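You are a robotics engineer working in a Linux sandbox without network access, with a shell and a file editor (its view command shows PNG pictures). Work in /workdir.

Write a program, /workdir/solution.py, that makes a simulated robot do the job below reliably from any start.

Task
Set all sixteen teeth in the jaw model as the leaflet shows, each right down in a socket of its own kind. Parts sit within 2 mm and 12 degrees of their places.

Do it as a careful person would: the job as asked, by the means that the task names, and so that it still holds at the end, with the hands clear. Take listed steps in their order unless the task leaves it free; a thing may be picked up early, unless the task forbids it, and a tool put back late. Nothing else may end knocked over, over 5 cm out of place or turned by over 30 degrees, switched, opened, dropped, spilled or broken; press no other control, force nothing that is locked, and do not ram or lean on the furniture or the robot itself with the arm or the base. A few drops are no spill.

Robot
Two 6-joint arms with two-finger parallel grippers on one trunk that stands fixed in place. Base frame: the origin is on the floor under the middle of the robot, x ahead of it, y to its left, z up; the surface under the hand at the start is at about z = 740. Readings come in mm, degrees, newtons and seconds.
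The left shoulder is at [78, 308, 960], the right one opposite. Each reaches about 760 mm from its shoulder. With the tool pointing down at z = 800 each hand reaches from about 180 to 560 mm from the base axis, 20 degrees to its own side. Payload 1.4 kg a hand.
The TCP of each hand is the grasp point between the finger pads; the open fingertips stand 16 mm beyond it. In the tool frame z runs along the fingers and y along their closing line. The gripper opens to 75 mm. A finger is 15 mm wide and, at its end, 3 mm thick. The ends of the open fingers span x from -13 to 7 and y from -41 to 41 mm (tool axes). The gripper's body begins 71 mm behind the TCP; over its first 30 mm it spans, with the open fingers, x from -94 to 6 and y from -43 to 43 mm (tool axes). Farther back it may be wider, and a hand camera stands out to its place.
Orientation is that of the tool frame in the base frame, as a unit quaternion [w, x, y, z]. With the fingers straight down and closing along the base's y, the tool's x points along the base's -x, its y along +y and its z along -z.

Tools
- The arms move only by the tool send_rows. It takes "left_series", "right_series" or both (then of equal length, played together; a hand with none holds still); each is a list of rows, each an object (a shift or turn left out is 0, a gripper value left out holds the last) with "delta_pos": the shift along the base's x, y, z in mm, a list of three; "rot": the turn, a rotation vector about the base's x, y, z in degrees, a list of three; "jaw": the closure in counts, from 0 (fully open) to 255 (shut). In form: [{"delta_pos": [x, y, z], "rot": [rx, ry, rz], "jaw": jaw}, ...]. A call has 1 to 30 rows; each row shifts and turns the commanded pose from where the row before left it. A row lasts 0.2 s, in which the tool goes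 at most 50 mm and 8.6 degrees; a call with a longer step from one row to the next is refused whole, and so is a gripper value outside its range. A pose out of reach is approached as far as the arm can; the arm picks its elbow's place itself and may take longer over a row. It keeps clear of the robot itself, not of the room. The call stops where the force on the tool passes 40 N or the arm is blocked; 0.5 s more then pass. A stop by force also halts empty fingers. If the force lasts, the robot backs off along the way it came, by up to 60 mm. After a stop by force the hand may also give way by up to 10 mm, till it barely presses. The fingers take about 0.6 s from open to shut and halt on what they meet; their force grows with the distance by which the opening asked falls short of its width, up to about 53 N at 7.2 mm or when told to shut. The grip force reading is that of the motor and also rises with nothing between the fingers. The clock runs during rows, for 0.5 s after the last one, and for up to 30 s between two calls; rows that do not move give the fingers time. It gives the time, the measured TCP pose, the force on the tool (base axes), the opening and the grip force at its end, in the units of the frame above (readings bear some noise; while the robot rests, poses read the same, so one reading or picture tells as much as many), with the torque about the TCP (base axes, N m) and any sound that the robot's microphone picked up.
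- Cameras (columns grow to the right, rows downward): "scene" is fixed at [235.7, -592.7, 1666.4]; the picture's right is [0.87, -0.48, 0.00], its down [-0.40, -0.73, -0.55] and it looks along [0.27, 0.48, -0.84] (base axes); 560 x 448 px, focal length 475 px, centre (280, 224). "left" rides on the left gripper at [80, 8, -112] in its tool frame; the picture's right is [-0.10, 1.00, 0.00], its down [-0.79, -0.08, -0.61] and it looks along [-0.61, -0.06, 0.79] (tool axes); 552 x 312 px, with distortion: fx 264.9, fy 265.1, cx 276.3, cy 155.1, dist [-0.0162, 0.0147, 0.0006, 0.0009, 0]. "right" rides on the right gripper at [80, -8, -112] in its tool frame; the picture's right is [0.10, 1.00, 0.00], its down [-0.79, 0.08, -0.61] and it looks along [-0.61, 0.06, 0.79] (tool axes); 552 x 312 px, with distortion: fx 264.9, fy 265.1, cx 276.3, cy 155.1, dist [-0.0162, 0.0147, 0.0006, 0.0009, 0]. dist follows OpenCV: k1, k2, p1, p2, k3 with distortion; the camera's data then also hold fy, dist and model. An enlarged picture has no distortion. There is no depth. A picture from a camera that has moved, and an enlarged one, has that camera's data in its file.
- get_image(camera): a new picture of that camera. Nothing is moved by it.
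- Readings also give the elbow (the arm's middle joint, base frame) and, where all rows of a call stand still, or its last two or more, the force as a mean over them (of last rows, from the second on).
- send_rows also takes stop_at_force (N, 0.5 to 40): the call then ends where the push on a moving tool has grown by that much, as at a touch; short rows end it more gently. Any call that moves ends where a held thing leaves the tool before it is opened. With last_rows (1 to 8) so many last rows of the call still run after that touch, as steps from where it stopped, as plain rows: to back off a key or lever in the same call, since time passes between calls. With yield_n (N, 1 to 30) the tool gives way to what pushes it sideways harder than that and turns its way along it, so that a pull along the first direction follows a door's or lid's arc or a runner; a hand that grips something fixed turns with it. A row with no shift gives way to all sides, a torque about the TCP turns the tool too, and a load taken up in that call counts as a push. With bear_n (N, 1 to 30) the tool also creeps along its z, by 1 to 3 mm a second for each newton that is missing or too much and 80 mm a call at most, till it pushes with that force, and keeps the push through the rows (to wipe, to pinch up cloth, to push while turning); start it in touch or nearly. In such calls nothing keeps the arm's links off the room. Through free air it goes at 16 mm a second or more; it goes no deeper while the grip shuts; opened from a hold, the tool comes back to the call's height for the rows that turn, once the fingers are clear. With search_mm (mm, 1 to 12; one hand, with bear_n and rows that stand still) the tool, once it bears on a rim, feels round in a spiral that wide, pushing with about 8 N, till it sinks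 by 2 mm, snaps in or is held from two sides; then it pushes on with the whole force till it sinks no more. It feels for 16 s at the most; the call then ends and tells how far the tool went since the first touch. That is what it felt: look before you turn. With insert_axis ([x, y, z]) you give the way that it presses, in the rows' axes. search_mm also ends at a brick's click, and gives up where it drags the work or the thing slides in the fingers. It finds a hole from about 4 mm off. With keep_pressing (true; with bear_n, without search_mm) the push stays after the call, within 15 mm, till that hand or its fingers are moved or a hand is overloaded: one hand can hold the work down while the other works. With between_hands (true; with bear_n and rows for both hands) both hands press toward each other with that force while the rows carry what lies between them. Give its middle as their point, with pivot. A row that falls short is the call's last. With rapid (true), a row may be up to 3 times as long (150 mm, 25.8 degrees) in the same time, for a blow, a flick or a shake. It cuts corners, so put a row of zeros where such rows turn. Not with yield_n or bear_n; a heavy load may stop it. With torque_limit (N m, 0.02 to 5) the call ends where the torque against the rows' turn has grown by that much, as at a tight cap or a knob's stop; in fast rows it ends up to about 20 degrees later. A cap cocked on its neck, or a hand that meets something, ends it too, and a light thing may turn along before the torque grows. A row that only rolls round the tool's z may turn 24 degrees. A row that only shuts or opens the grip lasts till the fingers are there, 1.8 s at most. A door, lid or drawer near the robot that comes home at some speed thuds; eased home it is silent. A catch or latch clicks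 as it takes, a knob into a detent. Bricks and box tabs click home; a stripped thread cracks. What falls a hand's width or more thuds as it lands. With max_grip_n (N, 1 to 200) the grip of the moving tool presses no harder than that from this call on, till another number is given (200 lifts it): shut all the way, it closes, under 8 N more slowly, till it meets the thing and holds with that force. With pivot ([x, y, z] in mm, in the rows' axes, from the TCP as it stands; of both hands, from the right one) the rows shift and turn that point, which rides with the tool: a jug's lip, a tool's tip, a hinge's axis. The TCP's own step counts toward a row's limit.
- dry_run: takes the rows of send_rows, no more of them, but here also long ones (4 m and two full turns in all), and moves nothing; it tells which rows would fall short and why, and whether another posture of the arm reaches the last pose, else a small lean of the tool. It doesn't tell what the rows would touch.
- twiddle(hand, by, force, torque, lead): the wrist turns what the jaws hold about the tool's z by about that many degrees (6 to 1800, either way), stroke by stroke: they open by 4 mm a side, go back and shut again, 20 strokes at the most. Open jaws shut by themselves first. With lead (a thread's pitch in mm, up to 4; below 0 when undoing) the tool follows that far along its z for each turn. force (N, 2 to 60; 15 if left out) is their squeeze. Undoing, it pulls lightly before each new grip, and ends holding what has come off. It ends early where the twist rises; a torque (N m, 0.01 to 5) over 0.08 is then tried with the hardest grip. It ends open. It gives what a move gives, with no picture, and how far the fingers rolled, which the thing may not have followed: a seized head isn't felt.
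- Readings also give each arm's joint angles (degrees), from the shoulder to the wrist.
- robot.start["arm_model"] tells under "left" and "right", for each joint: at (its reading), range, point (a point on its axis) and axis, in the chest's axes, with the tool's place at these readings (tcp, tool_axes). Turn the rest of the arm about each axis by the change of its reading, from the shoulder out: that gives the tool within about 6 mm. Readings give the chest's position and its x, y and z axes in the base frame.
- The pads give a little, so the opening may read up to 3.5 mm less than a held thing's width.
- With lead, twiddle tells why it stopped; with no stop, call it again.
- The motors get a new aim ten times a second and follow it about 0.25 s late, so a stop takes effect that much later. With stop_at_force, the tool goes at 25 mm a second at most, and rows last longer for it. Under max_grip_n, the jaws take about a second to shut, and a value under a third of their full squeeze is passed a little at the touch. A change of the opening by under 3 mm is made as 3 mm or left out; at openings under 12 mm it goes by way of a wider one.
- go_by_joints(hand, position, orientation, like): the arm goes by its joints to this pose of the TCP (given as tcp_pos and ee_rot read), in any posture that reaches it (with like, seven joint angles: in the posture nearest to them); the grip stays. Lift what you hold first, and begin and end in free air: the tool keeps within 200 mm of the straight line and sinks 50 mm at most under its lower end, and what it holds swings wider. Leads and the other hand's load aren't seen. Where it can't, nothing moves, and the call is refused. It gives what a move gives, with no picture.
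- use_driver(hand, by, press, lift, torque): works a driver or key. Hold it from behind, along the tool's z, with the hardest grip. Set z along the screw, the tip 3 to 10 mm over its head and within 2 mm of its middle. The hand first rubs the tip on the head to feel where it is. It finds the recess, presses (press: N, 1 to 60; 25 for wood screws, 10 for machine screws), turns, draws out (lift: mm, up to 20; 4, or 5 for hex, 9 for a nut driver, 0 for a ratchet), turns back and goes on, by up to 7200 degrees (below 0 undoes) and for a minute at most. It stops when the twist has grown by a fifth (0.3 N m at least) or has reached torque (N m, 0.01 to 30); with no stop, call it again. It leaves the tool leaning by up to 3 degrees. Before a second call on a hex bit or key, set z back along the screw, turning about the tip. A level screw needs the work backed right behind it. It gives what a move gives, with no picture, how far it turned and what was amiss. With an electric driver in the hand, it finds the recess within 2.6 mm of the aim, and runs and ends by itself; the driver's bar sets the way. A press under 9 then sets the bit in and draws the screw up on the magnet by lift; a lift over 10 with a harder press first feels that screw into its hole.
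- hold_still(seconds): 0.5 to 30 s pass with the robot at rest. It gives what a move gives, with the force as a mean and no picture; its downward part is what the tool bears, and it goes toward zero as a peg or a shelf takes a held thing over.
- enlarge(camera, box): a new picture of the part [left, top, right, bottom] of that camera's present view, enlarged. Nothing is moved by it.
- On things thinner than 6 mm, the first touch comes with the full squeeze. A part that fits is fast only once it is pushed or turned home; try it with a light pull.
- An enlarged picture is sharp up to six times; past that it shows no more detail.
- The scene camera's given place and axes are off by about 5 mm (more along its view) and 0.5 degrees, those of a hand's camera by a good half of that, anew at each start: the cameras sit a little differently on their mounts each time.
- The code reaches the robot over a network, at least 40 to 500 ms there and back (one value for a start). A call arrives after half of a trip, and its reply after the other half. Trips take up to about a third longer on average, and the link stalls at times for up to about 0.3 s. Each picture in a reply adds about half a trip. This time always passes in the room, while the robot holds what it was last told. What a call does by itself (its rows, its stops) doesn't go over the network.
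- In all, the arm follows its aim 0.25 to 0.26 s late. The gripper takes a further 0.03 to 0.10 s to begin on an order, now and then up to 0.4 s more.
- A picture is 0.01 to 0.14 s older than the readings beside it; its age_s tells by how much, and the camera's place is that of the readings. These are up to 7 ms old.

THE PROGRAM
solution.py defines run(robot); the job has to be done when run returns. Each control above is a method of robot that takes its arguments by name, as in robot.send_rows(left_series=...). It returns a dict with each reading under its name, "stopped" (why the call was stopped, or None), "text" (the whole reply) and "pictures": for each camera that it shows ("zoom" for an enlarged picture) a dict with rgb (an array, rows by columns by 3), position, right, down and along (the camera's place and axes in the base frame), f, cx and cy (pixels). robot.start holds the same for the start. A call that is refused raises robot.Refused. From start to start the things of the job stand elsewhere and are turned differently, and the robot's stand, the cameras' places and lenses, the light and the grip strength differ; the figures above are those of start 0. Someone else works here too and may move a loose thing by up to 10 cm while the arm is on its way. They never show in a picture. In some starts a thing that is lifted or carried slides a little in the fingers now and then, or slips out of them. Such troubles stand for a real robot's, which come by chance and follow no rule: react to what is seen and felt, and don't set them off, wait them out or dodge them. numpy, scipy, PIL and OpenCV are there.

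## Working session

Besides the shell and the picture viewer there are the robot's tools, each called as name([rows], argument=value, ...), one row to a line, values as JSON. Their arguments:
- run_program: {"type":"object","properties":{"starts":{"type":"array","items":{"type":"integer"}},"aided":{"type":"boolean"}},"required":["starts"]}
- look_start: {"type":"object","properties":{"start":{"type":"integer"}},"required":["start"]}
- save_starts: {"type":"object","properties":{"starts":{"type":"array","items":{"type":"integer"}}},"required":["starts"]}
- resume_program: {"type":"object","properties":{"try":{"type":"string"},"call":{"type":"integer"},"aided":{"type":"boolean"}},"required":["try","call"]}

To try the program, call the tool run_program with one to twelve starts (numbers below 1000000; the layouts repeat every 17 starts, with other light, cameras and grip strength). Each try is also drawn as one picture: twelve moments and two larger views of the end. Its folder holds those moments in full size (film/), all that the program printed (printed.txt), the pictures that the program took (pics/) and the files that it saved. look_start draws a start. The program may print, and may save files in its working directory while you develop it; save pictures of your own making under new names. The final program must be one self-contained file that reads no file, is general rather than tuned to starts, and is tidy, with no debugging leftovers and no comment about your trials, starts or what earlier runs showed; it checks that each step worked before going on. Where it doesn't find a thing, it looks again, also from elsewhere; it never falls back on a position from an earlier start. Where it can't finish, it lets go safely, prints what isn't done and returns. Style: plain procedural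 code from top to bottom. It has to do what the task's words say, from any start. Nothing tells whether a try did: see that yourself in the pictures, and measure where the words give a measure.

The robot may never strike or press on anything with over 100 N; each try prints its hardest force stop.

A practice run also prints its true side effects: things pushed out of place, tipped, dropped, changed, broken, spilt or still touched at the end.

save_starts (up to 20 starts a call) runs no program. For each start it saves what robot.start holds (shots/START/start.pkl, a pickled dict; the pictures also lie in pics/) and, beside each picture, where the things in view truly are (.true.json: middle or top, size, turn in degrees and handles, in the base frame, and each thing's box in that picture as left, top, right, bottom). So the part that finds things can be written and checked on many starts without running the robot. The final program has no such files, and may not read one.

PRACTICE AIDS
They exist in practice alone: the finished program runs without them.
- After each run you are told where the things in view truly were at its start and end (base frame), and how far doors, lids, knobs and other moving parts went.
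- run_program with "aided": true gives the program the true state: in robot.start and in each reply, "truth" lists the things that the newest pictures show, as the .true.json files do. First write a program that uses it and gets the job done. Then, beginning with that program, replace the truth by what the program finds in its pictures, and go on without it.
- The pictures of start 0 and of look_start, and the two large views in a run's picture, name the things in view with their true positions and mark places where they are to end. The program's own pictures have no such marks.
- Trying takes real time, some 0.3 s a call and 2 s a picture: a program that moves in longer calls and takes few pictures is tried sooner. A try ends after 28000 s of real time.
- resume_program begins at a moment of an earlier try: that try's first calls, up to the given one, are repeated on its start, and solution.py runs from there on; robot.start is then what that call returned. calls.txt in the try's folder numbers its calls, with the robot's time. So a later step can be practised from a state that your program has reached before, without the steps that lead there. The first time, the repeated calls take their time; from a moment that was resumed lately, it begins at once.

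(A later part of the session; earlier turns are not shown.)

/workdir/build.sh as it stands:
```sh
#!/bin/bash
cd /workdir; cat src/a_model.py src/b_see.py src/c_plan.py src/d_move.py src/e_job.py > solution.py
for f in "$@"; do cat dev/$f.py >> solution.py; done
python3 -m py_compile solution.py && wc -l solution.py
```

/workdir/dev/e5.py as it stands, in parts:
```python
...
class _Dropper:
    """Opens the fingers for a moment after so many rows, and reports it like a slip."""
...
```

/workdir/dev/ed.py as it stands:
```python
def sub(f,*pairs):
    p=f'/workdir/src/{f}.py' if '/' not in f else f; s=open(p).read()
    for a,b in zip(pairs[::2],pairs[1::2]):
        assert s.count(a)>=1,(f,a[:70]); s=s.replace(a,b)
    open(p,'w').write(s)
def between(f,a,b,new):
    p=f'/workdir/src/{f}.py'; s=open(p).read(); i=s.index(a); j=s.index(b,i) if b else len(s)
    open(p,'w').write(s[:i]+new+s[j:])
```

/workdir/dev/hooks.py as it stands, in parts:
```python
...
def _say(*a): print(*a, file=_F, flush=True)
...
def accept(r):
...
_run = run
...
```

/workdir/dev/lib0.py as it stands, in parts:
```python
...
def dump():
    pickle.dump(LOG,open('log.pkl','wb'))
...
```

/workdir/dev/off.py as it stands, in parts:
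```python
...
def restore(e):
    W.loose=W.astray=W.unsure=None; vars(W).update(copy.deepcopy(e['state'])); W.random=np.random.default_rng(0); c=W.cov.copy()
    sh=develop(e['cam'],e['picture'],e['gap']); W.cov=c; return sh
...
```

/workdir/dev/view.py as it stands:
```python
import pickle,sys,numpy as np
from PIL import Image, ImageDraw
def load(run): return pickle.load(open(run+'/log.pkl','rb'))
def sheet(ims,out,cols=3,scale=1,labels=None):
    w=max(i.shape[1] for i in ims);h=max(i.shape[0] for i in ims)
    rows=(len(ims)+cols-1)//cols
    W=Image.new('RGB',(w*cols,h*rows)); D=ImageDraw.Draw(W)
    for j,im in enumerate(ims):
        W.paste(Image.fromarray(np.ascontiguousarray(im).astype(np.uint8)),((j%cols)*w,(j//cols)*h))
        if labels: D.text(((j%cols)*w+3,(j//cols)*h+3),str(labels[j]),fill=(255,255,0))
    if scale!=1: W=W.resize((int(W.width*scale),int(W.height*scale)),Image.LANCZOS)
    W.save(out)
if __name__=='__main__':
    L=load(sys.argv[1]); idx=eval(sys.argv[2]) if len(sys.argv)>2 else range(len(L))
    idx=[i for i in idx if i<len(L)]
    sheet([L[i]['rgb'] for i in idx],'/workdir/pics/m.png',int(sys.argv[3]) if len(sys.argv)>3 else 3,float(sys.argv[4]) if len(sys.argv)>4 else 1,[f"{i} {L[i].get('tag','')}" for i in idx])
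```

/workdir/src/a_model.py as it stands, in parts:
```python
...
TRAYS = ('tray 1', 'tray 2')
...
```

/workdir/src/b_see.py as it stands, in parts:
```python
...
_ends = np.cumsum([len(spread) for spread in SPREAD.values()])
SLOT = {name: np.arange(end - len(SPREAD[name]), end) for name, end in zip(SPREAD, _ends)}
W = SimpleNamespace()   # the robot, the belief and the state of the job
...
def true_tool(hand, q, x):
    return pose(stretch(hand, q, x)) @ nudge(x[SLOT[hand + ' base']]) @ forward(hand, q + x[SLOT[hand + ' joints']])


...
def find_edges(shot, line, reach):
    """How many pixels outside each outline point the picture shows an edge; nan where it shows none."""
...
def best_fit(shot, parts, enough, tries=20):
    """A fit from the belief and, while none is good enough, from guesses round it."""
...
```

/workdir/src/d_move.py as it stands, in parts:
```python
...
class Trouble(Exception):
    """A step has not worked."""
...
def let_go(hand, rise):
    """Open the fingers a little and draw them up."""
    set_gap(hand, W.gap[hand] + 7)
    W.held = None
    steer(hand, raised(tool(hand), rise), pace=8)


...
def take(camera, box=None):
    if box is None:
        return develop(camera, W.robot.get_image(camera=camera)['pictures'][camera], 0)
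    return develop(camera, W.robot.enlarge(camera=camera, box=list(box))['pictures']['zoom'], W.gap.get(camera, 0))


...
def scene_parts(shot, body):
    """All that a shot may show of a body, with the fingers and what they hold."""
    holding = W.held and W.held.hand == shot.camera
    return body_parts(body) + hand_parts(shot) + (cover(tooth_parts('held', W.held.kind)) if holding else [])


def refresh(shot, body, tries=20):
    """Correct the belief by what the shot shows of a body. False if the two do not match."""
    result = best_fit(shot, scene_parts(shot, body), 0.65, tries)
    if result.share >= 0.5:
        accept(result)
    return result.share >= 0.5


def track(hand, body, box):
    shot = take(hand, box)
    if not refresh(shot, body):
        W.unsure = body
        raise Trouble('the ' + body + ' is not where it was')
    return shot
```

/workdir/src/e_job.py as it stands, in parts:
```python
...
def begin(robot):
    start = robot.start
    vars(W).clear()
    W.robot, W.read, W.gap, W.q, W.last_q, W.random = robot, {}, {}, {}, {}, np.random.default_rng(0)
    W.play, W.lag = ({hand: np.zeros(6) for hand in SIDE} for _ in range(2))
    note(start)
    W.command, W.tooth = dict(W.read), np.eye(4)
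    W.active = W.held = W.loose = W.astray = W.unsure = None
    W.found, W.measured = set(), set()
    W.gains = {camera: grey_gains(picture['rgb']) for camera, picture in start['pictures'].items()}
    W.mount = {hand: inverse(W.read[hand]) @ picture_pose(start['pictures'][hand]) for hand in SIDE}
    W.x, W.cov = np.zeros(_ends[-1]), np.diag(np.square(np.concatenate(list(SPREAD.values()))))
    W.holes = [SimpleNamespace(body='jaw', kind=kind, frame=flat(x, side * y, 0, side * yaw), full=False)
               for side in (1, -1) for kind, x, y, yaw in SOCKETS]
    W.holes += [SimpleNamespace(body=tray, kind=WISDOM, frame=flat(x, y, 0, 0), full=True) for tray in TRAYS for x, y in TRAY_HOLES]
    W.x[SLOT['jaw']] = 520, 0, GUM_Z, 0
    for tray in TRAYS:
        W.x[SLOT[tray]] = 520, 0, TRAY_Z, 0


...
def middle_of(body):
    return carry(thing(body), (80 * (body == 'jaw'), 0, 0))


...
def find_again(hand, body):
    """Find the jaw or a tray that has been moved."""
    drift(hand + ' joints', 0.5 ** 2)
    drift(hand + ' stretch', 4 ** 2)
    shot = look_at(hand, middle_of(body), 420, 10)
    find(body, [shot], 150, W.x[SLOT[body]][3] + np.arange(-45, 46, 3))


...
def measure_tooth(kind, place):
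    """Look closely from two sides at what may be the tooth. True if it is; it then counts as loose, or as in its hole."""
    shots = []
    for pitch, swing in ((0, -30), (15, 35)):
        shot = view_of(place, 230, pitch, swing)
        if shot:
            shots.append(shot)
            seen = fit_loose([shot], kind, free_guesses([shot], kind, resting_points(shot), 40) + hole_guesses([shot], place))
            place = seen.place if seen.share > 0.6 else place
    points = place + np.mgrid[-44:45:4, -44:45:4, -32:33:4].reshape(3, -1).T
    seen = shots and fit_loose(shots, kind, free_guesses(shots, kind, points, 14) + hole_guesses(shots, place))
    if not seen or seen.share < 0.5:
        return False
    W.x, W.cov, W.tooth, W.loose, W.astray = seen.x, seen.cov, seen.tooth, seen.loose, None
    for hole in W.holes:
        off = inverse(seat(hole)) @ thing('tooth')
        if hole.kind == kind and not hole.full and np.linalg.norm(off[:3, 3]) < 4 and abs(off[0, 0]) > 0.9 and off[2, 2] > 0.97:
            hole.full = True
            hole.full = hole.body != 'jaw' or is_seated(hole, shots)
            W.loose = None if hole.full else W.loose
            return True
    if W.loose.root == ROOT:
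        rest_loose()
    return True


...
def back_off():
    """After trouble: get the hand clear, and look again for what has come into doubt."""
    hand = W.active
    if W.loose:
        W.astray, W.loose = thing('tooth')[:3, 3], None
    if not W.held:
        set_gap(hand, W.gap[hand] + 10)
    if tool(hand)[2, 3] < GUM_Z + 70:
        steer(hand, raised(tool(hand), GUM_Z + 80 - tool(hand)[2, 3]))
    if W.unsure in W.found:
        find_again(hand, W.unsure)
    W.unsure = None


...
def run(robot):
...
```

```bash
cd /workdir && grep -v "^      steer" runs/017_start30/trace.txt | cut -c1-230 | head -130
```

```text
   pic 3 measure_camera share 0.94/70 att  tool moved [-2.3  -1.19 -2.19]
   pic 2 study share 1.00/434 att  jaw moved [14.64 28.02 -4.38]
   pic 5 measure_camera share 1.00/69 att  tool moved [-0.67 -0.54  0.85]
   pic 4 study share 0.95/266 att  tray 1 moved [8.09 9.4  0.36]
   pic 6 study share 0.85/293 att  tray 1 moved [-1.64  1.73 -0.87]
   pic 7 study share 0.99/360 att  jaw moved [ 3.76 19.85  1.64]
   pic 8 study share 1.00/448 att  jaw moved [0.03 3.17 2.11]
   pic 9 refresh share 1.00/291 att  jaw moved [-1.18  0.77  0.09]
   pic 10 refresh share 0.99/299 att  jaw moved [-0.75 -0.52 -1.04]
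   pic 11 refresh share 1.00/301 att  jaw moved [-0.18  0.6  -0.67]
   pic 12 study share 1.00/279 att  tray 2 moved [18.07  5.49  0.13]
   pic 13 study share 0.87/305 att  tray 2 moved [ 0.31  0.73 -1.46]
   pic 14 study share 0.99/396 att  jaw moved [ 0.05 -0.75  0.14]
   pic 15 study share 1.00/452 att  jaw moved [-0.09 -0.31 -0.51]
   pic 16 refresh share 1.00/525 att  jaw moved [ 0.23 -1.33  1.35]
   pic 17 refresh share 1.00/459 att  jaw moved [ 2.89 -1.98 -0.47]
   pic 18 refresh share 1.00/407 att  jaw moved [-0.21  2.01  2.94]
  PLAN [0.6s call 38] 
PICK call 38 t 84.8 left tray 2#27:wis -> jaw#15:wis grip rot [162.47  -0.   -77.49] open 37 cost 1.8 seat [455.74 349.87 776.07] axis [0. 0. 1.] -> [679.37  66.78 801.97]
   pic 19 refresh share 0.69/453 att  tray 2 moved [-1.16 -0.96 -0.23]
   pic 20 refresh share 0.67/543 att  tray 2 moved [-0.18 -0.55  0.97]
   pic 21 see_held share 0.71/102 att  held moved [-0.49  0.31  0.45] x [-0.35  0.24  0.47  0.92  0.73  0.1 ]
  PLACE cost [0.93] at [0. 0. 4.] rot [  0.  -0. 180.] gap 25.7
   pic 22 refresh share 0.99/247 att  jaw moved [ 1.04 -0.47  0.69]
   pic 23 refresh share 1.00/80 att  jaw moved [-1.25 -2.52  2.75]
   pic 23 see_held share 0.65/102 att  held moved [ 0.19  0.01 -0.13] x [ 0.13 -0.01 -0.15  0.46 -0.46  0.07]
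  INSERT [0.3s call 58] jaw#15:wis
   pic 24 refresh share 0.75/104 att  jaw moved [-0.66  0.65 -0.43]
  CHECK_SEAT [0.0s call 59] jaw#15:wis True
  PLAN [0.2s call 59] 
PICK call 59 t 120.6 left tray 1#20:wis -> jaw#7:wis grip rot [-96.85  96.85  46.2 ] open 37 cost 2.9 seat [ 571.04 -100.54  775.91] axis [0. 0. 1.] -> [632.85 253.65 802.02]
   pic 27 study share 0.97/259 att  tray 1 moved [ 4.35 -4.89 -1.87]
  FIND_AGAIN [0.2s call 70] tray 1 [ 527.73 -186.21  775.83  -95.62]
  BACK_OFF [0.2s call 70] 
  PLAN [0.2s call 70] 
PICK call 70 t 149.1 left tray 1#20:wis -> jaw#7:wis grip rot [-96.85  96.85  46.2 ] open 37 cost 3.0 seat [ 569.1  -102.86  775.83] axis [0. 0. 1.] -> [632.75 253.89 802.05]
   pic 30 study share 0.97/263 att  tray 1 moved [ 3.49 -2.45  0.08]
  FIND_AGAIN [0.2s call 83] tray 1 [ 528.14 -185.61  775.83  -95.68]
  BACK_OFF [0.2s call 83] 
  PLAN [0.2s call 83] 
PICK call 83 t 189.1 left tray 1#20:wis -> jaw#7:wis grip rot [-96.85  96.85  46.2 ] open 37 cost 2.9 seat [ 569.58 -102.3   775.83] axis [0. 0. 1.] -> [632.73 254.06 802.04]
   pic 31 refresh share 0.51/678 att  tray 1 moved [-3.1   3.08  3.28]
   pic 32 refresh share 0.68/254 att  tray 1 moved [ 1.75  0.44 -1.73]
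   pic 33 see_held share 0.57/101 att  held moved [0.19 0.18 0.73] x [ 0.16  0.14  0.67 -0.2  -0.65 -0.03]
  PLACE cost [0.55] at [0. 0. 4.] rot [  0.  -0. 180.] gap 25.9
   pic 34 refresh share 0.89/275 att  jaw moved [-2.01  1.71 -7.64]
   pic 35 refresh share 0.92/347 att  jaw moved [-0.79  0.67 -0.74]
   pic 35 see_held share 0.75/101 att  held moved [-0.    0.31  1.08] x [-0.03  0.23  1.01  0.07 -0.89 -0.05]
  INSERT [0.5s call 110] jaw#7:wis
   pic 36 refresh share 0.83/388 att  jaw moved [-0.12 -0.07 -0.08]
  CHECK_SEAT [0.0s call 111] jaw#7:wis True
  PLAN [1.3s call 111] 
PICK call 111 t 242.5 left tray 2#24:mol -> jaw#6:mol grip rot [175.03  -0.   -42.02] open 41 cost 0.6 seat [448.83 522.9  776.09] axis [0. 0. 1.] -> [600.76 239.46 801.96]
   pic 37 refresh share 0.92/783 att  tray 2 moved [ 0.02  0.54 -1.48]
   pic 38 refresh share 0.90/193 att  tray 2 moved [-0.31  0.26  0.37]
   pic 39 see_held share 0.71/106 att  held moved [-0.07  0.17  0.18] x [-0.09  0.15  0.23  0.77  1.35  0.28]
  PLACE cost [0.51] at [0. 0. 4.] rot [  0.  -0. 180.] gap 29.9
   pic 40 refresh share 0.90/339 att  jaw moved [-0.72  0.78  0.11]
   pic 41 refresh share 0.95/102 att  jaw moved [ 0.41 -0.66  1.6 ]
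   pic 41 see_held share 0.56/106 att  held moved [ 0.07 -0.    0.16] x [ 0.03 -0.01  0.16  0.19  0.81  0.17]
  INSERT [0.4s call 133] jaw#6:mol
   pic 42 refresh share 0.74/153 att  jaw moved [-0.47 -0.37  0.3 ]
  CHECK_SEAT [0.0s call 134] jaw#6:mol True
  PLAN [1.1s call 134] 
PICK call 134 t 280.0 left tray 2#29:mol -> jaw#14:mol grip rot [166.3   -0.   -68.88] open 41 cost 1.1 seat [516.75 466.71 776.1 ] axis [0. 0. 1.] -> [643.17  66.67 801.92]
   pic 43 refresh share 0.75/537 att  tray 2 moved [ 0.51 -0.09 -0.3 ]
   pic 44 refresh share 0.75/251 att  tray 2 moved [-0.8   0.14  0.14]
   STOP stopped in row 6 (left hand): the held thing left the tool; the commanded pose is now the measured one time: 296.6 left_tcp_pos: [520.6, 457.9, 831.6] left_ee_rot: [0.257, -0.644, 0.655, 0.301] left_wrist_force: [-0.6, 0.0
  BACK_OFF [0.0s call 145] 
   pic 45 refresh share 0.88/543 att  tray 2 moved [-0.14 -1.34 -0.56]
   loose pics [45] guesses 7 share 1.00 [516.49 466.46 776.91] root 0 [0.2s]
   pic 46 refresh share 0.85/635 att  tray 2 moved [-2.67  1.67 -0.01]
   loose pics [46] guesses 13 share 0.99 [516.14 466.74 782.4 ] root 8 [0.4s]
   pic 47 refresh share 0.83/512 att  tray 2 moved [0.09 0.03 0.11]
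   loose pics [47] guesses 3 share 0.97 [516.3  465.92 780.31] root 8 [0.1s]
   loose pics [46, 47] guesses 3 share 0.97 [517.04 466.68 776.31] root 0 [0.2s]
  MEASURE_TOOTH [1.0s call 152] True at [516.49 466.46 776.91] -> [517.04 466.68 776.31] axis [-0.05 -0.04  1.  ] loose False
  FIND_TOOTH [1.4s call 152] True
  PLAN [1.1s call 152] 
PICK call 152 t 313.1 left tray 2#29:mol -> jaw#14:mol grip rot [166.3   -0.   -68.88] open 41 cost 1.1 seat [516.69 466.62 776.07] axis [0. 0. 1.] -> [643.05  66.35 801.93]
   pic 48 refresh share 0.73/539 att  tray 2 moved [0.52 0.55 0.07]
   pic 49 refresh share 0.75/255 att  tray 2 moved [0.09 0.05 0.21]
   pic 50 see_held share 0.74/111 att  held moved [-0.23  0.25  0.4 ] x [-0.21  0.22  0.43  0.31  0.79  0.07]
  PLACE cost [0.51] at [0. 0. 4.] rot [  0.  -0. 180.] gap 29.8
   pic 51 refresh share 0.81/295 att  jaw moved [-0.26  0.36 -0.25]
   pic 52 refresh share 0.88/111 att  jaw moved [-1.07 -1.9   1.17]
   pic 52 see_held share 0.53/111 att  held moved [-0.24  0.08  0.5 ] x [-0.22  0.08  0.55 -0.33  1.39 -0.06]
  INSERT [0.3s call 171] jaw#14:mol
   pic 53 refresh share 0.82/132 att  jaw moved [-0.42 -0.27  1.1 ]
  CHECK_SEAT [0.0s call 172] jaw#14:mol True
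  PLAN [0.6s call 172] 
PICK call 172 t 348.4 right tray 1#23:mol -> jaw#13:mol grip rot [160.38  -0.   -81.72] open 41 cost 1.6 seat [ 551.03 -274.26  775.9 ] axis [0. 0. 1.] -> [605.98  66.71 801.94]
   pic 54 refresh share 0.69/422 att  tray 1 moved [-1.5  -1.34 -0.28]
   pic 55 refresh share 0.71/524 att  tray 1 moved [0.08 0.42 0.71]
   STOP stopped in row 6 (right hand): the held thing left the tool; the commanded pose is now the measured one time: 374.8 left_tcp_pos: [171.7, 501.8, 1009.2] left_ee_rot: [-0.002, -0.504, 0.864, 0.001] left_wrist_force: [-0.3, 
  BACK_OFF [0.0s call 185] 
   pic 56 refresh share 0.88/588 att  tray 1 moved [ 1.05 -0.25  0.24]
   loose pics [56] guesses 15 share 0.98 [ 551.31 -273.93  776.76] root 0 [0.6s]
   pic 57 refresh share 0.86/494 att  tray 1 moved [-0.55  0.56  0.7 ]
   loose pics [57] guesses 3 share 0.94 [ 550.29 -273.21  781.25] root 8 [0.1s]
   pic 58 refresh share 0.80/575 att  tray 1 moved [ 0.79 -0.09 -0.  ]
   loose pics [58] guesses 9 share 0.95 [ 550.67 -274.33  780.53] root 8 [0.3s]
   loose pics [57, 58] guesses 3 share 0.87 [ 551.72 -274.29  776.67] root 8 [0.2s]
  MEASURE_TOOTH [1.0s call 192] True at [ 551.31 -273.93  776.76] -> [ 551.72 -274.29  776.67] axis [-0.12  0.04  0.99] loose False
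  FIND_TOOTH [1.8s call 192] True
  PLAN [0.6s call 192] 
PICK call 192 t 392.4 right tray 1#23:mol -> jaw#13:mol grip rot [160.38  -0.   -81.72] open 41 cost 1.7 seat [ 551.19 -273.75  776.01] axis [0. 0. 1.] -> [606.19  67.34 802.02]
   pic 59 refresh share 0.66/420 att  tray 1 moved [-2.39 -0.21 -0.24]
   pic 60 refresh share 0.74/523 att  tray 1 moved [ 1.59 -0.04 -0.49]
   pic 61 see_held share 0.66/113 att  held moved [0.23 0.14 0.73] x [ 0.1   0.12  0.62  0.22 -0.09  0.02]
  PLACE cost [0.63] at [0. 0. 4.] rot [  0.  -0. 180.] gap 29.8
   pic 62 refresh share 0.87/367 att  jaw moved [2.61 2.54 4.98]
   pic 63 refresh share 0.82/126 att  jaw moved [-1.44 -1.21  1.53]
   pic 63 see_held share 0.71/112 att  held moved [ 0.07 -0.06  0.5 ] x [ 0.02 -0.04  0.52 -0.76  0.8   0.03]
  INSERT [0.3s call 213] jaw#13:mol
   pic 64 refresh share 0.65/159 att  jaw moved [-0.94  0.35  0.02]
  CHECK_SEAT [0.0s call 214] jaw#13:mol True
  PLAN [0.3s call 214] 
PICK call 214 t 432.4 left tray 1#17:mol -> jaw#5:mol grip rot [  0. 123.   0.] open 41 cost 1.8 seat [ 496.21 -151.58  775.96] axis [0. 0. 1.] -> [568.02 222.36 802.08]
   pic 65 refresh share 0.83/511 att  tray 1 moved [-1.68  4.01 -0.9 ]
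   pic 66 refresh share 0.68/369 att  tray 1 moved [ 1.76 -0.17  1.63]
   pic 67 see_held share 0.48/112 att  held moved [-0.07  0.02  0.99] x [-0.02  0.05  0.87 -1.15  0.74  0.  ]
  PLACE cost [0.51] at [0. 0. 4.] rot [0. 0. 0.] gap 29.9
   pic 68 refresh share 0.88/450 att  jaw moved [-1.4   1.49 -2.  ]
   pic 69 refresh share 0.79/145 att  jaw moved [ 0.17 -0.35  1.  ]
   pic 69 see_held share 0.62/112 att  held moved [-0.02 -0.07  0.75] x [-0.01 -0.06  0.77 -0.61 -0.71 -0.04]
  INSERT [0.3s call 236] jaw#5:mol
   pic 70 refresh share 0.66/155 att  jaw moved [-0.52 -0.2  -0.25]
  CHECK_SEAT [0.0s call 237] jaw#5:mol True
  PLAN [1.7s call 237] 
```

```bash
cd /workdir && cat dev/ov.py dev/off.py; python3 dev/ov.py 017_start30 "[25,28,31,32]" 2 1
```

```text
import sys,cv2,numpy as np; sys.path.insert(0,'/workdir/dev')
from view import *
import glob
run=glob.glob('/workdir/runs/'+sys.argv[1]+'*')[0]; L=load(run); idx=[i%len(L) for i in eval(sys.argv[2]) if i<len(L)]; ims=[]
k=float(sys.argv[4]) if len(sys.argv)>4 else 1
for i in idx:
    im=cv2.resize(L[i]['rgb'],None,fx=k,fy=k,interpolation=cv2.INTER_CUBIC if k>1 else cv2.INTER_AREA)
    for f in L[i]['fits']:
        for look,uv in f:
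            for u in uv[::2]: cv2.circle(im,(int(u[0]*k),int(u[1]*k)),0 if k<1.3 else 1,(0,255,0) if look!='root' else (0,0,255),-1)
    ims.append(im[:int(360*k)] if L[i]['cam']!='scene' else cv2.resize(im,None,fx=.7,fy=.7))
sheet(ims,'/workdir/pics/m.png',int(sys.argv[3]) if len(sys.argv)>3 else 3,1,[f"{i} {L[i]['cam']} {L[i]['tag']}" for i in idx])
import sys,pickle,time,copy; sys.path.insert(0,'/workdir/dev')
from view import load,sheet
for f in ('a_model','b_see','c_plan','d_move','e_job'): exec(open(f'/workdir/src/{f}.py').read())
np.set_printoptions(suppress=True,linewidth=170,precision=2)
LAYS=pickle.load(open('/workdir/dev/layouts.pkl','rb'))
FULLK={'mol':MOLAR,'inc':INCISOR,'pre':PREMOLAR,'wis':WISDOM,'can':CANINE}
LAY={'left':['mol','inc','pre','wis','can','mol','inc','pre'],'right':['pre','mol','inc','can','wis','inc','pre','mol']}
def setup(s):
    st=pickle.load(open(f'/workdir/shots/{s}/start.pkl','rb'))
    begin(SimpleNamespace(start=st))
    for b,h in zip(TRAYS,SIDE):
        for o,k in zip([o for o in W.holes if o.body==b],LAY[h]): o.kind=FULLK[k]
        x,y,a=LAYS[s][h]; W.x[SLOT[b]]=(x,y,TRAY_Z,a)
    x,y,a=LAYS[s]['jaw']; W.x[SLOT['jaw']]=(x,y,GUM_Z,a)
    return st
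def shotof(p): return develop(p['cam'],p,p['state'].get(p['cam']+'_finger_gap',0))
def restore(e):
    W.loose=W.astray=W.unsure=None; vars(W).update(copy.deepcopy(e['state'])); W.random=np.random.default_rng(0); c=W.cov.copy()
    sh=develop(e['cam'],e['picture'],e['gap']); W.cov=c; return sh
def overlay(shot,lines,k=2):
    im=cv2.resize(np.clip(shot.rgb,0,255).astype(np.uint8),None,fx=k,fy=k,interpolation=cv2.INTER_CUBIC)
    for l in lines:
        o=find_edges(shot,l,2.5)
        for u,e in zip(l.uv,o): cv2.circle(im,(int(u[0]*k),int(u[1]*k)),1,(0,255,0) if abs(e)<max(.7*l.scale,.7) else (255,0,0) if np.isfinite(e) else (255,255,0),-1 )
    return im
```

View /workdir/pics/m.png

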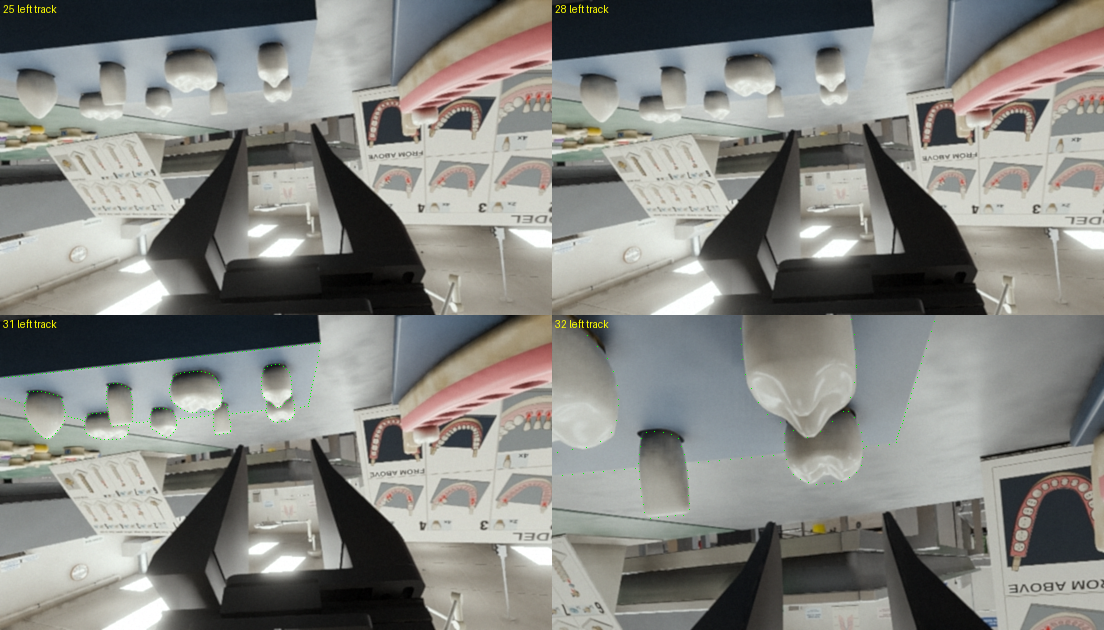

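```bash
cd /workdir && nproc && ls runs | tr '\n' ' ' && cat > dev/t30.py <<'E'
exec(open('/workdir/dev/off.py').read())
import glob
from multiprocessing import Pool
def metrics(shot, lines):
    o = np.concatenate([find_edges(shot, l, 2.5)/max(0.7*l.scale,0.7) for l in lines]+[[np.nan]])
    big = np.concatenate([find_edges(shot, l, 6)/max(0.7*l.scale,0.7) for l in lines]+[[np.nan]])
    return (np.mean(abs(o)<1), np.mean(np.isfinite(o)), np.mean(abs(big)<1.5), np.mean(np.isfinite(big)), len(o))
def job(run):
    L=load(run); rng=np.random.default_rng(1); out=[]
    for i,e in enumerate(L):
        if e['tag']!='track': continue
        sh=restore(e)
        if W.x.shape[0]!=_ends[-1]: return []
        W.held = W.held if W.held and hasattr(W,'tooth') else None
        t=true_tool(e['cam'],sh.q,W.x)[:3,3]
        body='jaw' if W.held else min(TRAYS,key=lambda b:np.linalg.norm(middle_of(b)-t))
        r=best_fit(sh,scene_parts(sh,body),0.65,4); m=metrics(sh,r.lines)
        row=[run[-14:],i,body,m,None]
        if rng.random()<0.3:
            a=rng.uniform(0,6.3); d=rng.uniform(20,100)
            W.x[SLOT[body]]+=[d*np.cos(a),d*np.sin(a),0,rng.normal(0,8)]
            r2=best_fit(sh,scene_parts(sh,body),0.65,20); row[4]=metrics(sh,r2.lines)+(d,)
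        out.append(row)
    return out
runs=sorted(glob.glob('/workdir/runs/017_*')+glob.glob('/workdir/runs/014_*'))
with Pool(4) as p: R=sum(p.map(job,runs),[])
pickle.dump(R,open('/workdir/dev/t30.pkl','wb'))
T=np.array([r[3] for r in R]); F=np.array([r[4] for r in R if r[4]])
print(len(T),len(F))
for k in np.argsort(T[:,0])[:15]: print(R[k][:3],T[k])
print()
for k in np.argsort(-F[:,0])[:25]: print(F[k])
E
OMP_NUM_THREADS=1 timeout 570 python3 dev/t30.py
```

```text
2
002_start1 003_start0 004_start0 005_start0 006_start0 007_start0 008_start0 008_start16 008_start2 008_start7 009_start1 010_start0 010_start1 011_start0 011_start2 011_start3 011_start4 011_start5 011_start6 011_start7 011_start8 012_start0 012_start10 012_start11 012_start12 012_start2 012_start3 012_start4 012_start5 012_start6 012_start7 012_start8 012_start9 013_start11 013_start12 013_start7 014_start1001 014_start123456 014_start20 014_start24 014_start29 014_start30 014_start31 014_start32 014_start5002 014_start77777 015_start0 015_start30 015_start5 015_start8 016_start1001 016_start30 016_start77777 017_start1001 017_start30 017_start77777 930 287
['14_start123456', 17, 'tray 2'] [0. 0. 0. 0. 1.]
['14_start123456', 18, 'tray 2'] [0. 0. 0. 0. 1.]
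['/014_start5002', 54, 'tray 1'] [0. 0. 0. 0. 1.]
['/014_start5002', 114, 'tray 1'] [0. 0. 0. 0. 1.]
['14_start123456', 24, 'tray 1'] [0. 0. 0. 0. 1.]
['/014_start1001', 108, 'tray 1'] [0. 0. 0. 0. 1.]
['ns/014_start32', 42, 'tray 1'] [0. 0. 0. 0. 1.]
['ns/014_start31', 117, 'tray 1'] [0. 0. 0. 0. 1.]
['/014_start5002', 30, 'tray 1'] [0. 0. 0. 0. 1.]
['/014_start5002', 42, 'tray 1'] [0. 0. 0. 0. 1.]
['14_start123456', 30, 'tray 2'] [0. 0. 0. 0. 1.]
['ns/014_start31', 17, 'tray 2'] [0. 0. 0. 0. 1.]
['ns/014_start31', 18, 'tray 2'] [0. 0. 0. 0. 1.]
['ns/014_start30', 48, 'tray 1'] [0. 0. 0. 0. 1.]
['ns/014_start30', 42, 'tray 1'] [0. 0. 0. 0. 1.]

[ 0.59  0.97  0.7   0.97 37.   98.46]
[  0.48   0.74   0.54   0.88 145.    20.47]
[ 0.47  0.78  0.56  0.85 89.   35.31]
[  0.46   0.98   0.67   0.99 141.    20.47]
[  0.45   0.94   0.59   0.95 441.    20.47]
[  0.39   0.74   0.44   0.92 547.    20.47]
[  0.39   0.82   0.53   0.93 440.    20.47]
[  0.36   0.81   0.41   0.92 332.    20.47]
[  0.35   0.63   0.41   0.84 392.    20.47]
[ 0.33  0.58  0.33  0.64 45.   98.46]
[ 0.31  0.85  0.44  0.98 52.   36.28]
[  0.29   0.51   0.31   0.67 474.    35.31]
[  0.28   0.32   0.3    0.46 309.    36.28]
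[  0.28   0.45   0.29   0.49 140.    33.16]
[  0.28   0.53   0.25   0.68 169.    20.47]
[  0.28   0.42   0.3    0.56 385.    44.95]
[  0.28   0.53   0.32   0.63 432.    35.31]
[  0.28   0.46   0.31   0.59 101.    91.58]
[  0.27   0.5    0.29   0.71 301.    37.03]
[ 0.27  0.38  0.27  0.66 90.   82.13]
[ 0.26  0.76  0.28  0.96 68.   91.58]
[  0.26   0.45   0.27   0.6  554.    63.05]
[ 0.25  0.5   0.25  0.61 84.   91.58]
[ 0.25  0.81  0.75  0.83 36.   20.47]
[  0.25   0.46   0.25   0.63 260.    37.03]
```

```bash
cd /workdir && python3 - <<'E'
import pickle,numpy as np
np.set_printoptions(suppress=True,linewidth=170,precision=2)
R=pickle.load(open('dev/t30.pkl','rb'))
R=[r for r in R if r[3][4]>1]
T=np.array([r[3] for r in R]); F=np.array([r[4] for r in R if r[4]])
print(len(T))
for k in np.argsort(T[:,0])[:30]: print(R[k][:3],T[k], round(T[k,0]/T[k,1],2))
print(np.percentile(T[:,0]/T[:,1],[0,1,2,5,50]))
F=F[F[:,1]>0]
for k in np.argsort(-F[:,0]/F[:,1])[:15]: print(F[k],round(F[k,0]/F[k,1],2))
E
```

```text
876
['ns/014_start32', 9, 'tray 2'] [  0.08   0.24   0.09   0.36 649.  ] 0.33
['ns/014_start24', 10, 'tray 2'] [  0.08   0.2    0.05   0.22 609.  ] 0.4
['ns/014_start29', 11, 'tray 2'] [  0.08   0.26   0.08   0.41 579.  ] 0.32
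['ns/014_start24', 9, 'tray 2'] [  0.09   0.26   0.08   0.38 624.  ] 0.34
['/014_start1001', 10, 'tray 2'] [  0.1    0.31   0.1    0.4  556.  ] 0.32
['ns/014_start32', 10, 'tray 2'] [  0.1    0.31   0.1    0.39 565.  ] 0.32
['ns/014_start24', 11, 'tray 2'] [  0.1    0.2    0.11   0.23 522.  ] 0.52
['ns/014_start31', 10, 'tray 2'] [  0.11   0.32   0.09   0.48 581.  ] 0.34
['ns/014_start29', 9, 'tray 2'] [  0.11   0.33   0.11   0.41 639.  ] 0.33
['ns/014_start30', 11, 'tray 2'] [  0.11   0.24   0.1    0.3  589.  ] 0.46
['/014_start1001', 9, 'tray 2'] [  0.11   0.3    0.1    0.35 642.  ] 0.38
['14_start123456', 10, 'tray 2'] [  0.12   0.37   0.11   0.45 549.  ] 0.33
['ns/014_start32', 11, 'tray 2'] [  0.12   0.35   0.1    0.44 545.  ] 0.35
['14_start123456', 9, 'tray 2'] [  0.13   0.37   0.11   0.47 498.  ] 0.35
['ns/014_start20', 9, 'tray 2'] [  0.13   0.35   0.1    0.45 543.  ] 0.38
['/014_start1001', 11, 'tray 2'] [  0.14   0.37   0.16   0.43 583.  ] 0.37
['ns/014_start30', 10, 'tray 2'] [  0.14   0.22   0.14   0.27 547.  ] 0.62
['14_start123456', 8, 'tray 2'] [  0.14   0.34   0.12   0.44 521.  ] 0.41
['ns/014_start29', 10, 'tray 2'] [  0.14   0.37   0.17   0.44 590.  ] 0.38
['ns/014_start31', 11, 'tray 2'] [  0.15   0.26   0.08   0.33 524.  ] 0.57
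['ns/014_start31', 9, 'tray 2'] [  0.15   0.33   0.12   0.42 560.  ] 0.45
['ns/014_start30', 9, 'tray 2'] [  0.15   0.24   0.15   0.28 559.  ] 0.63
['ns/014_start20', 10, 'tray 2'] [  0.17   0.35   0.09   0.39 552.  ] 0.48
['/014_start5002', 10, 'tray 2'] [  0.17   0.3    0.22   0.36 538.  ] 0.57
['/014_start5002', 11, 'tray 2'] [  0.19   0.3    0.2    0.37 515.  ] 0.62
['ns/014_start20', 8, 'tray 2'] [  0.19   0.4    0.13   0.44 543.  ] 0.47
['ns/014_start30', 28, 'jaw'] [  0.19   0.7    0.28   0.89 290.  ] 0.28
['/014_start5002', 9, 'tray 2'] [  0.21   0.3    0.2    0.37 556.  ] 0.69
['ns/017_start30', 34, 'jaw'] [  0.41   0.96   0.49   0.98 278.  ] 0.43
['ns/017_start30', 25, 'tray 1'] [  0.45   0.79   0.6    0.83 683.  ] 0.57
[0.28 0.35 0.44 0.69 0.91]
[  0.16   0.16   0.14   0.16 510.    44.95] 1.0
[ 0.09  0.11  0.09  0.14 95.   74.66] 0.9
[  0.28   0.32   0.3    0.46 309.    36.28] 0.88
[ 0.08  0.09  0.1   0.12 91.   82.13] 0.88
[  0.2    0.23   0.2    0.26 204.    33.16] 0.87
[  0.1    0.11   0.05   0.16 133.    82.13] 0.87
[  0.21   0.24   0.24   0.3  215.    97.59] 0.87
[ 0.1   0.12  0.1   0.24 51.   74.66] 0.83
[  0.04   0.05   0.03   0.19 118.    98.46] 0.83
[  0.08   0.11   0.06   0.13 248.    50.43] 0.75
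[  0.12   0.18   0.13   0.26 291.    71.66] 0.71
[ 0.27  0.38  0.27  0.66 90.   82.13] 0.71
[  0.14   0.19   0.14   0.27 574.    56.75] 0.7
[  0.19   0.27   0.2    0.33 575.    33.16] 0.7
[  0.04   0.06   0.05   0.11 219.    53.67] 0.69
```

```bash
cd /workdir && python3 - <<'E'
exec(open('/workdir/dev/ed.py').read())
between('d_move','def refresh(', None, '''def refresh(shot, body, tries=20):
    """Correct the belief by what the shot shows of a body. False if the two do not match."""
    result = best_fit(shot, scene_parts(shot, body), 0.65, tries)
    matches = result.share >= (0.35 if body == W.checked else 0.5)   # just after a check from afar, a dim view will do
    if matches:
        accept(result)
    return matches


def track(hand, body, box):
    shot = take(hand, box)
    if not refresh(shot, body):
        W.unsure = body
        raise Trouble('the ' + body + ' does not look as expected')
    return shot
''')
sub('e_job', "W.active = W.held = W.loose = W.astray = W.unsure = None", "W.active = W.held = W.loose = W.astray = W.unsure = W.checked = None",
"""    if W.unsure in W.found:
        find_again(hand, W.unsure)
    W.unsure = None
""", """    body, W.unsure = W.unsure, None
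    if body in W.found:
        find_again(hand, body)
        W.checked = body
""",
"""            hole.full = True
            let_go(hand, 42)
""", """            hole.full, W.checked = True, None
            let_go(hand, 42)
""")
sub('/workdir/dev/off.py', "W.loose=W.astray=W.unsure=None", "W.loose=W.astray=W.unsure=W.checked=None")
E
cat > dev/e7.py <<'E'


import os
def experiment(robot):
    """The whole job, with drops injected after random numbers of rows."""
    rng = np.random.default_rng(int(abs(robot.start['left_tcp_pos'][0] * 1000 + robot.start['right_tcp_pos'][1] * 77)))
    global pick
    inner = pick
    def pick(move):
        if move.source.body != 'tooth' and rng.random() < 0.45:
            _DROP['rows'] = int(rng.integers(7, 36)); _say('WILL DROP after', _DROP['rows'])
        else: _DROP['rows'] = None
        return inner(move)
    _run(_Dropper(robot))
E
./build.sh hooks e5 e7
```

```text
1497 solution.py
```

run_program(starts=[0,5,8,2])

```text
start 0: the program ran to its end; ended at 746 s after 331 calls; force stops 0; side effects: none; picture: runs/018_start0/film.png
truly, at the start (base frame, mm): incisor tooth middle [396.0, -395.0, 776.0], turned -74.0 degrees; incisor tooth middle [567.0, 264.0, 776.0], turned -91.0 degrees; incisor tooth middle [632.0, 204.0, 776.0], turned -91.0 degrees; incisor tooth middle [443.0, -321.0, 776.0], turned -74.0 degrees; canine tooth middle [635.0, 320.0, 778.0], turned -91.0 degrees; canine tooth middle [413.0, -451.0, 778.0], turned -74.0 degrees; premolar tooth middle [566.0, 206.0, 774.0], turned -91.0 degrees; premolar tooth middle [363.0, -284.0, 774.0], turned -74.0 degrees; premolar tooth middle [460.0, -376.0, 774.0], turned -74.0 degrees; premolar tooth middle [630.0, 146.0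, 774.0], turned -91.0 degrees; molar tooth middle [569.0, 322.0, 773.0], turned -91.0 degrees; molar tooth middle [476.0, -432.0, 773.0], turned -74.0 degrees; molar tooth middle [380.0, -339.0, 773.0], turned -74.0 degrees; molar tooth middle [633.0, 262.0, 773.0], turned -91.0 degrees; wisdom tooth middle [427.0, -265.0, 772.0], turned -74.0 degrees; wisdom tooth middle [564.0, 148.0, 772.0], turned -91.0 degrees
truly, at the end (base frame, mm): incisor tooth middle [396.0, -395.0, 776.0], turned -74.0 degrees; incisor tooth middle [567.0, 264.0, 776.0], turned -91.0 degrees; incisor tooth middle [632.0, 204.0, 776.0], turned -91.0 degrees; incisor tooth middle [443.0, -321.0, 776.0], turned -74.0 degrees; canine tooth middle [635.0, 320.0, 778.0], turned -91.0 degrees; canine tooth middle [413.0, -451.0, 778.0], turned -74.0 degrees; premolar tooth middle [566.0, 206.0, 774.0], turned -91.0 degrees; premolar tooth middle [363.0, -284.0, 774.0], turned -74.0 degrees; premolar tooth middle [460.0, -376.0, 774.0], turned -74.0 degrees; premolar tooth middle [630.0, 146.0, 774.0], turned -91.0 degrees; molar tooth middle [608.0, 4.0, 799.0], turned -172.0 degrees; molar tooth middle [621.0, -168.0, 799.0], turned -20.0 degrees; molar tooth middle [380.0, -339.0, 773.0], turned -74.0 degrees; molar tooth middle [527.0, 82.0, 762.0], turned 180.0 degrees; wisdom tooth middle [653.0, -179.0, 798.0], turned -20.0 degrees; wisdom tooth middle [678.0, 11.0, 798.0], turned 5.0 degrees
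wisdom tooth: the tooth slipped from the fingers
molar: the tooth slipped from the fingers
molar: the tooth slipped from the fingers
molar: the tooth does not look as expected
molar: the tooth does not look as expected
molar: the tooth does not look as expected
molar: the tooth does not look as expected
molar: the tooth does not look as expected
molar: the tooth does not look as expected
molar: the tooth does not look as expected
Not set: 2 x molar, 4 x premolar, 2 x canine, 4 x incisor

start 5: the program ran to its end; ended at 417 s after 189 calls; force stops 0; side effects: none; picture: runs/018_start5/film.png
truly, at the start (base frame, mm): incisor tooth middle [496.0, -308.0, 776.0], turned -81.0 degrees; incisor tooth middle [521.0, 378.0, 776.0], turned -63.0 degrees; incisor tooth middle [606.0, 355.0, 776.0], turned -63.0 degrees; incisor tooth middle [552.0, -241.0, 776.0], turned -81.0 degrees; canine tooth middle [554.0, 459.0, 778.0], turned -63.0 degrees; canine tooth middle [505.0, -365.0, 778.0], turned -81.0 degrees; premolar tooth middle [547.0, 326.0, 774.0], turned -63.0 degrees; premolar tooth middle [478.0, -194.0, 774.0], turned -81.0 degrees; premolar tooth middle [561.0, -298.0, 774.0], turned -81.0 degrees; premolar tooth middle [632.0, 303.0, 774.0], turned -63.0 degrees; molar tooth middle [495.0, 429.0, 773.0], turned -63.0 degrees; molar tooth middle [570.0, -355.0, 773.0], turned -81.0 degrees; molar tooth middle [487.0, -251.0, 773.0], turned -81.0 degrees; molar tooth middle [580.0, 407.0, 773.0], turned -63.0 degrees; wisdom tooth middle [543.0, -183.0, 772.0], turned -81.0 degrees; wisdom tooth middle [573.0, 274.0, 772.0], turned -63.0 degrees
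truly, at the end (base frame, mm): incisor tooth middle [496.0, -308.0, 776.0], turned -81.0 degrees; incisor tooth middle [521.0, 378.0, 776.0], turned -63.0 degrees; incisor tooth middle [606.0, 355.0, 776.0], turned -63.0 degrees; incisor tooth middle [552.0, -241.0, 776.0], turned -81.0 degrees; canine tooth middle [554.0, 459.0, 778.0], turned -63.0 degrees; canine tooth middle [505.0, -365.0, 778.0], turned -81.0 degrees; premolar tooth middle [547.0, 326.0, 774.0], turned -63.0 degrees; premolar tooth middle [478.0, -194.0, 774.0], turned -81.0 degrees; premolar tooth middle [561.0, -298.0, 774.0], turned -81.0 degrees; premolar tooth middle [632.0, 303.0, 774.0], turned -63.0 degrees; molar tooth middle [495.0, 429.0, 773.0], turned -63.0 degrees; molar tooth middle [504.0, -49.0, 769.0], turned -41.0 degrees; molar tooth middle [487.0, -251.0, 773.0], turned -81.0 degrees; molar tooth middle [619.0, 139.0, 799.0], turned 16.0 degrees; wisdom tooth middle [660.0, -44.0, 798.0], turned -10.0 degrees; wisdom tooth middle [652.0, 148.0, 798.0], turned 15.0 degrees
molar: the tooth slipped from the fingers
Not set: 3 x molar, 4 x premolar, 2 x canine, 4 x incisor

start 8: the program ran to its end; ended at 975 s after 558 calls; force stops 0; side effects: none; picture: runs/018_start8/film.png
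truly, at the start (base frame, mm): incisor tooth middle [323.0, -346.0, 776.0], turned -101.0 degrees; incisor tooth middle [458.0, 281.0, 776.0], turned -102.0 degrees; incisor tooth middle [510.0, 210.0, 776.0], turned -102.0 degrees; incisor tooth middle [398.0, -301.0, 776.0], turned -101.0 degrees; canine tooth middle [534.0, 324.0, 778.0], turned -102.0 degrees; canine tooth middle [312.0, -403.0, 778.0], turned -101.0 degrees; premolar tooth middle [445.0, 224.0, 774.0], turned -102.0 degrees; premolar tooth middle [344.0, -232.0, 774.0], turned -101.0 degrees; premolar tooth middle [388.0, -358.0, 774.0], turned -101.0 degrees; premolar tooth middle [498.0, 153.0, 774.0], turned -102.0 degrees; molar tooth middle [470.0, 337.0, 773.0], turned -102.0 degrees; molar tooth middle [377.0, -415.0, 773.0], turned -101.0 degrees; molar tooth middle [334.0, -289.0, 773.0], turned -101.0 degrees; molar tooth middle [522.0, 267.0, 773.0], turned -102.0 degrees; wisdom tooth middle [409.0, -244.0, 772.0], turned -101.0 degrees; wisdom tooth middle [433.0, 167.0, 772.0], turned -102.0 degrees
truly, at the end (base frame, mm): incisor tooth middle [496.0, -31.0, 802.0], turned -124.0 degrees; incisor tooth middle [486.0, -92.0, 802.0], turned 106.0 degrees; incisor tooth middle [484.0, -71.0, 802.0], turned 89.0 degrees; incisor tooth middle [487.0, -50.0, 802.0], turned -107.0 degrees; canine tooth middle [498.0, -112.0, 804.0], turned 133.0 degrees; canine tooth middle [514.0, -16.0, 804.0], turned 28.0 degrees; premolar tooth middle [536.0, -7.0, 800.0], turned -163.0 degrees; premolar tooth middle [517.0, -128.0, 800.0], turned 145.0 degrees; premolar tooth middle [537.0, -140.0, 800.0], turned -29.0 degrees; premolar tooth middle [560.0, -1.0, 800.0], turned 10.0 degrees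; molar tooth middle [590.0, 3.0, 799.0], turned -173.0 degrees; molar tooth middle [598.0, -169.0, 799.0], turned -22.0 degrees; molar tooth middle [565.0, -154.0, 799.0], turned -24.0 degrees; molar tooth middle [627.0, 6.0, 799.0], turned -176.0 degrees; wisdom tooth middle [660.0, 8.0, 798.0], turned 3.0 degrees; wisdom tooth middle [629.0, -181.0, 798.0], turned 158.0 degrees
wisdom tooth: the tooth slipped from the fingers
molar: the tooth slipped from the fingers
premolar: the tooth slipped from the fingers
canine: the tooth slipped from the fingers
All sixteen teeth are set.

start 2: the program ran to its end; ended at 718 s after 330 calls; force stops 0; side effects: none; picture: runs/018_start2/film.png
truly, at the start (base frame, mm): incisor tooth middle [474.0, -309.0, 776.0], turned -80.0 degrees; incisor tooth middle [503.0, 351.0, 776.0], turned -79.0 degrees; incisor tooth middle [579.0, 306.0, 776.0], turned -79.0 degrees; incisor tooth middle [528.0, -240.0, 776.0], turned -79.0 degrees; canine tooth middle [557.0, 420.0, 778.0], turned -79.0 degrees; canine tooth middle [484.0, -366.0, 778.0], turned -79.0 degrees; premolar tooth middle [514.0, 294.0, 774.0], turned -79.0 degrees; premolar tooth middle [453.0, -195.0, 774.0], turned -79.0 degrees; premolar tooth middle [539.0, -297.0, 774.0], turned -79.0 degrees; premolar tooth middle [589.0, 249.0, 774.0], turned -79.0 degrees; molar tooth middle [492.0, 408.0, 773.0], turned -79.0 degrees; molar tooth middle [549.0, -354.0, 773.0], turned -79.0 degrees; molar tooth middle [463.0, -252.0, 773.0], turned -79.0 degrees; molar tooth middle [568.0, 363.0, 773.0], turned -79.0 degrees; wisdom tooth middle [518.0, -183.0, 772.0], turned -79.0 degrees; wisdom tooth middle [524.0, 237.0, 772.0],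 turned -79.0 degrees
truly, at the end (base frame, mm): incisor tooth middle [474.0, -309.0, 776.0], turned -80.0 degrees; incisor tooth middle [503.0, 351.0, 776.0], turned -79.0 degrees; incisor tooth middle [579.0, 306.0, 776.0], turned -79.0 degrees; incisor tooth middle [528.0, -240.0, 776.0], turned -79.0 degrees; canine tooth middle [557.0, 420.0, 778.0], turned -79.0 degrees; canine tooth middle [484.0, -366.0, 778.0], turned -80.0 degrees; premolar tooth middle [514.0, 294.0, 774.0], turned -79.0 degrees; premolar tooth middle [453.0, -195.0, 774.0], turned -79.0 degrees; premolar tooth middle [539.0, -297.0, 774.0], turned -79.0 degrees; premolar tooth middle [589.0, 249.0, 774.0], turned -79.0 degrees; molar tooth middle [607.0, 116.0, 799.0], turned -161.0 degrees; molar tooth middle [654.0, -49.0, 799.0], turned -8.0 degrees; molar tooth middle [575.0, -30.0, 827.0], turned -11.0 degrees; molar tooth middle [643.0, 128.0, 799.0], turned 16.0 degrees; wisdom tooth middle [687.0, -55.0, 798.0], turned -8.0 degrees; wisdom tooth middle [675.0, 137.0, 798.0], turned 17.0 degrees
molar: the tooth slipped from the fingers
molar: the tooth slipped from the fingers
molar: the tooth slipped from the fingers
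Not set: 1 x molar, 4 x premolar, 2 x canine, 4 x incisor
```

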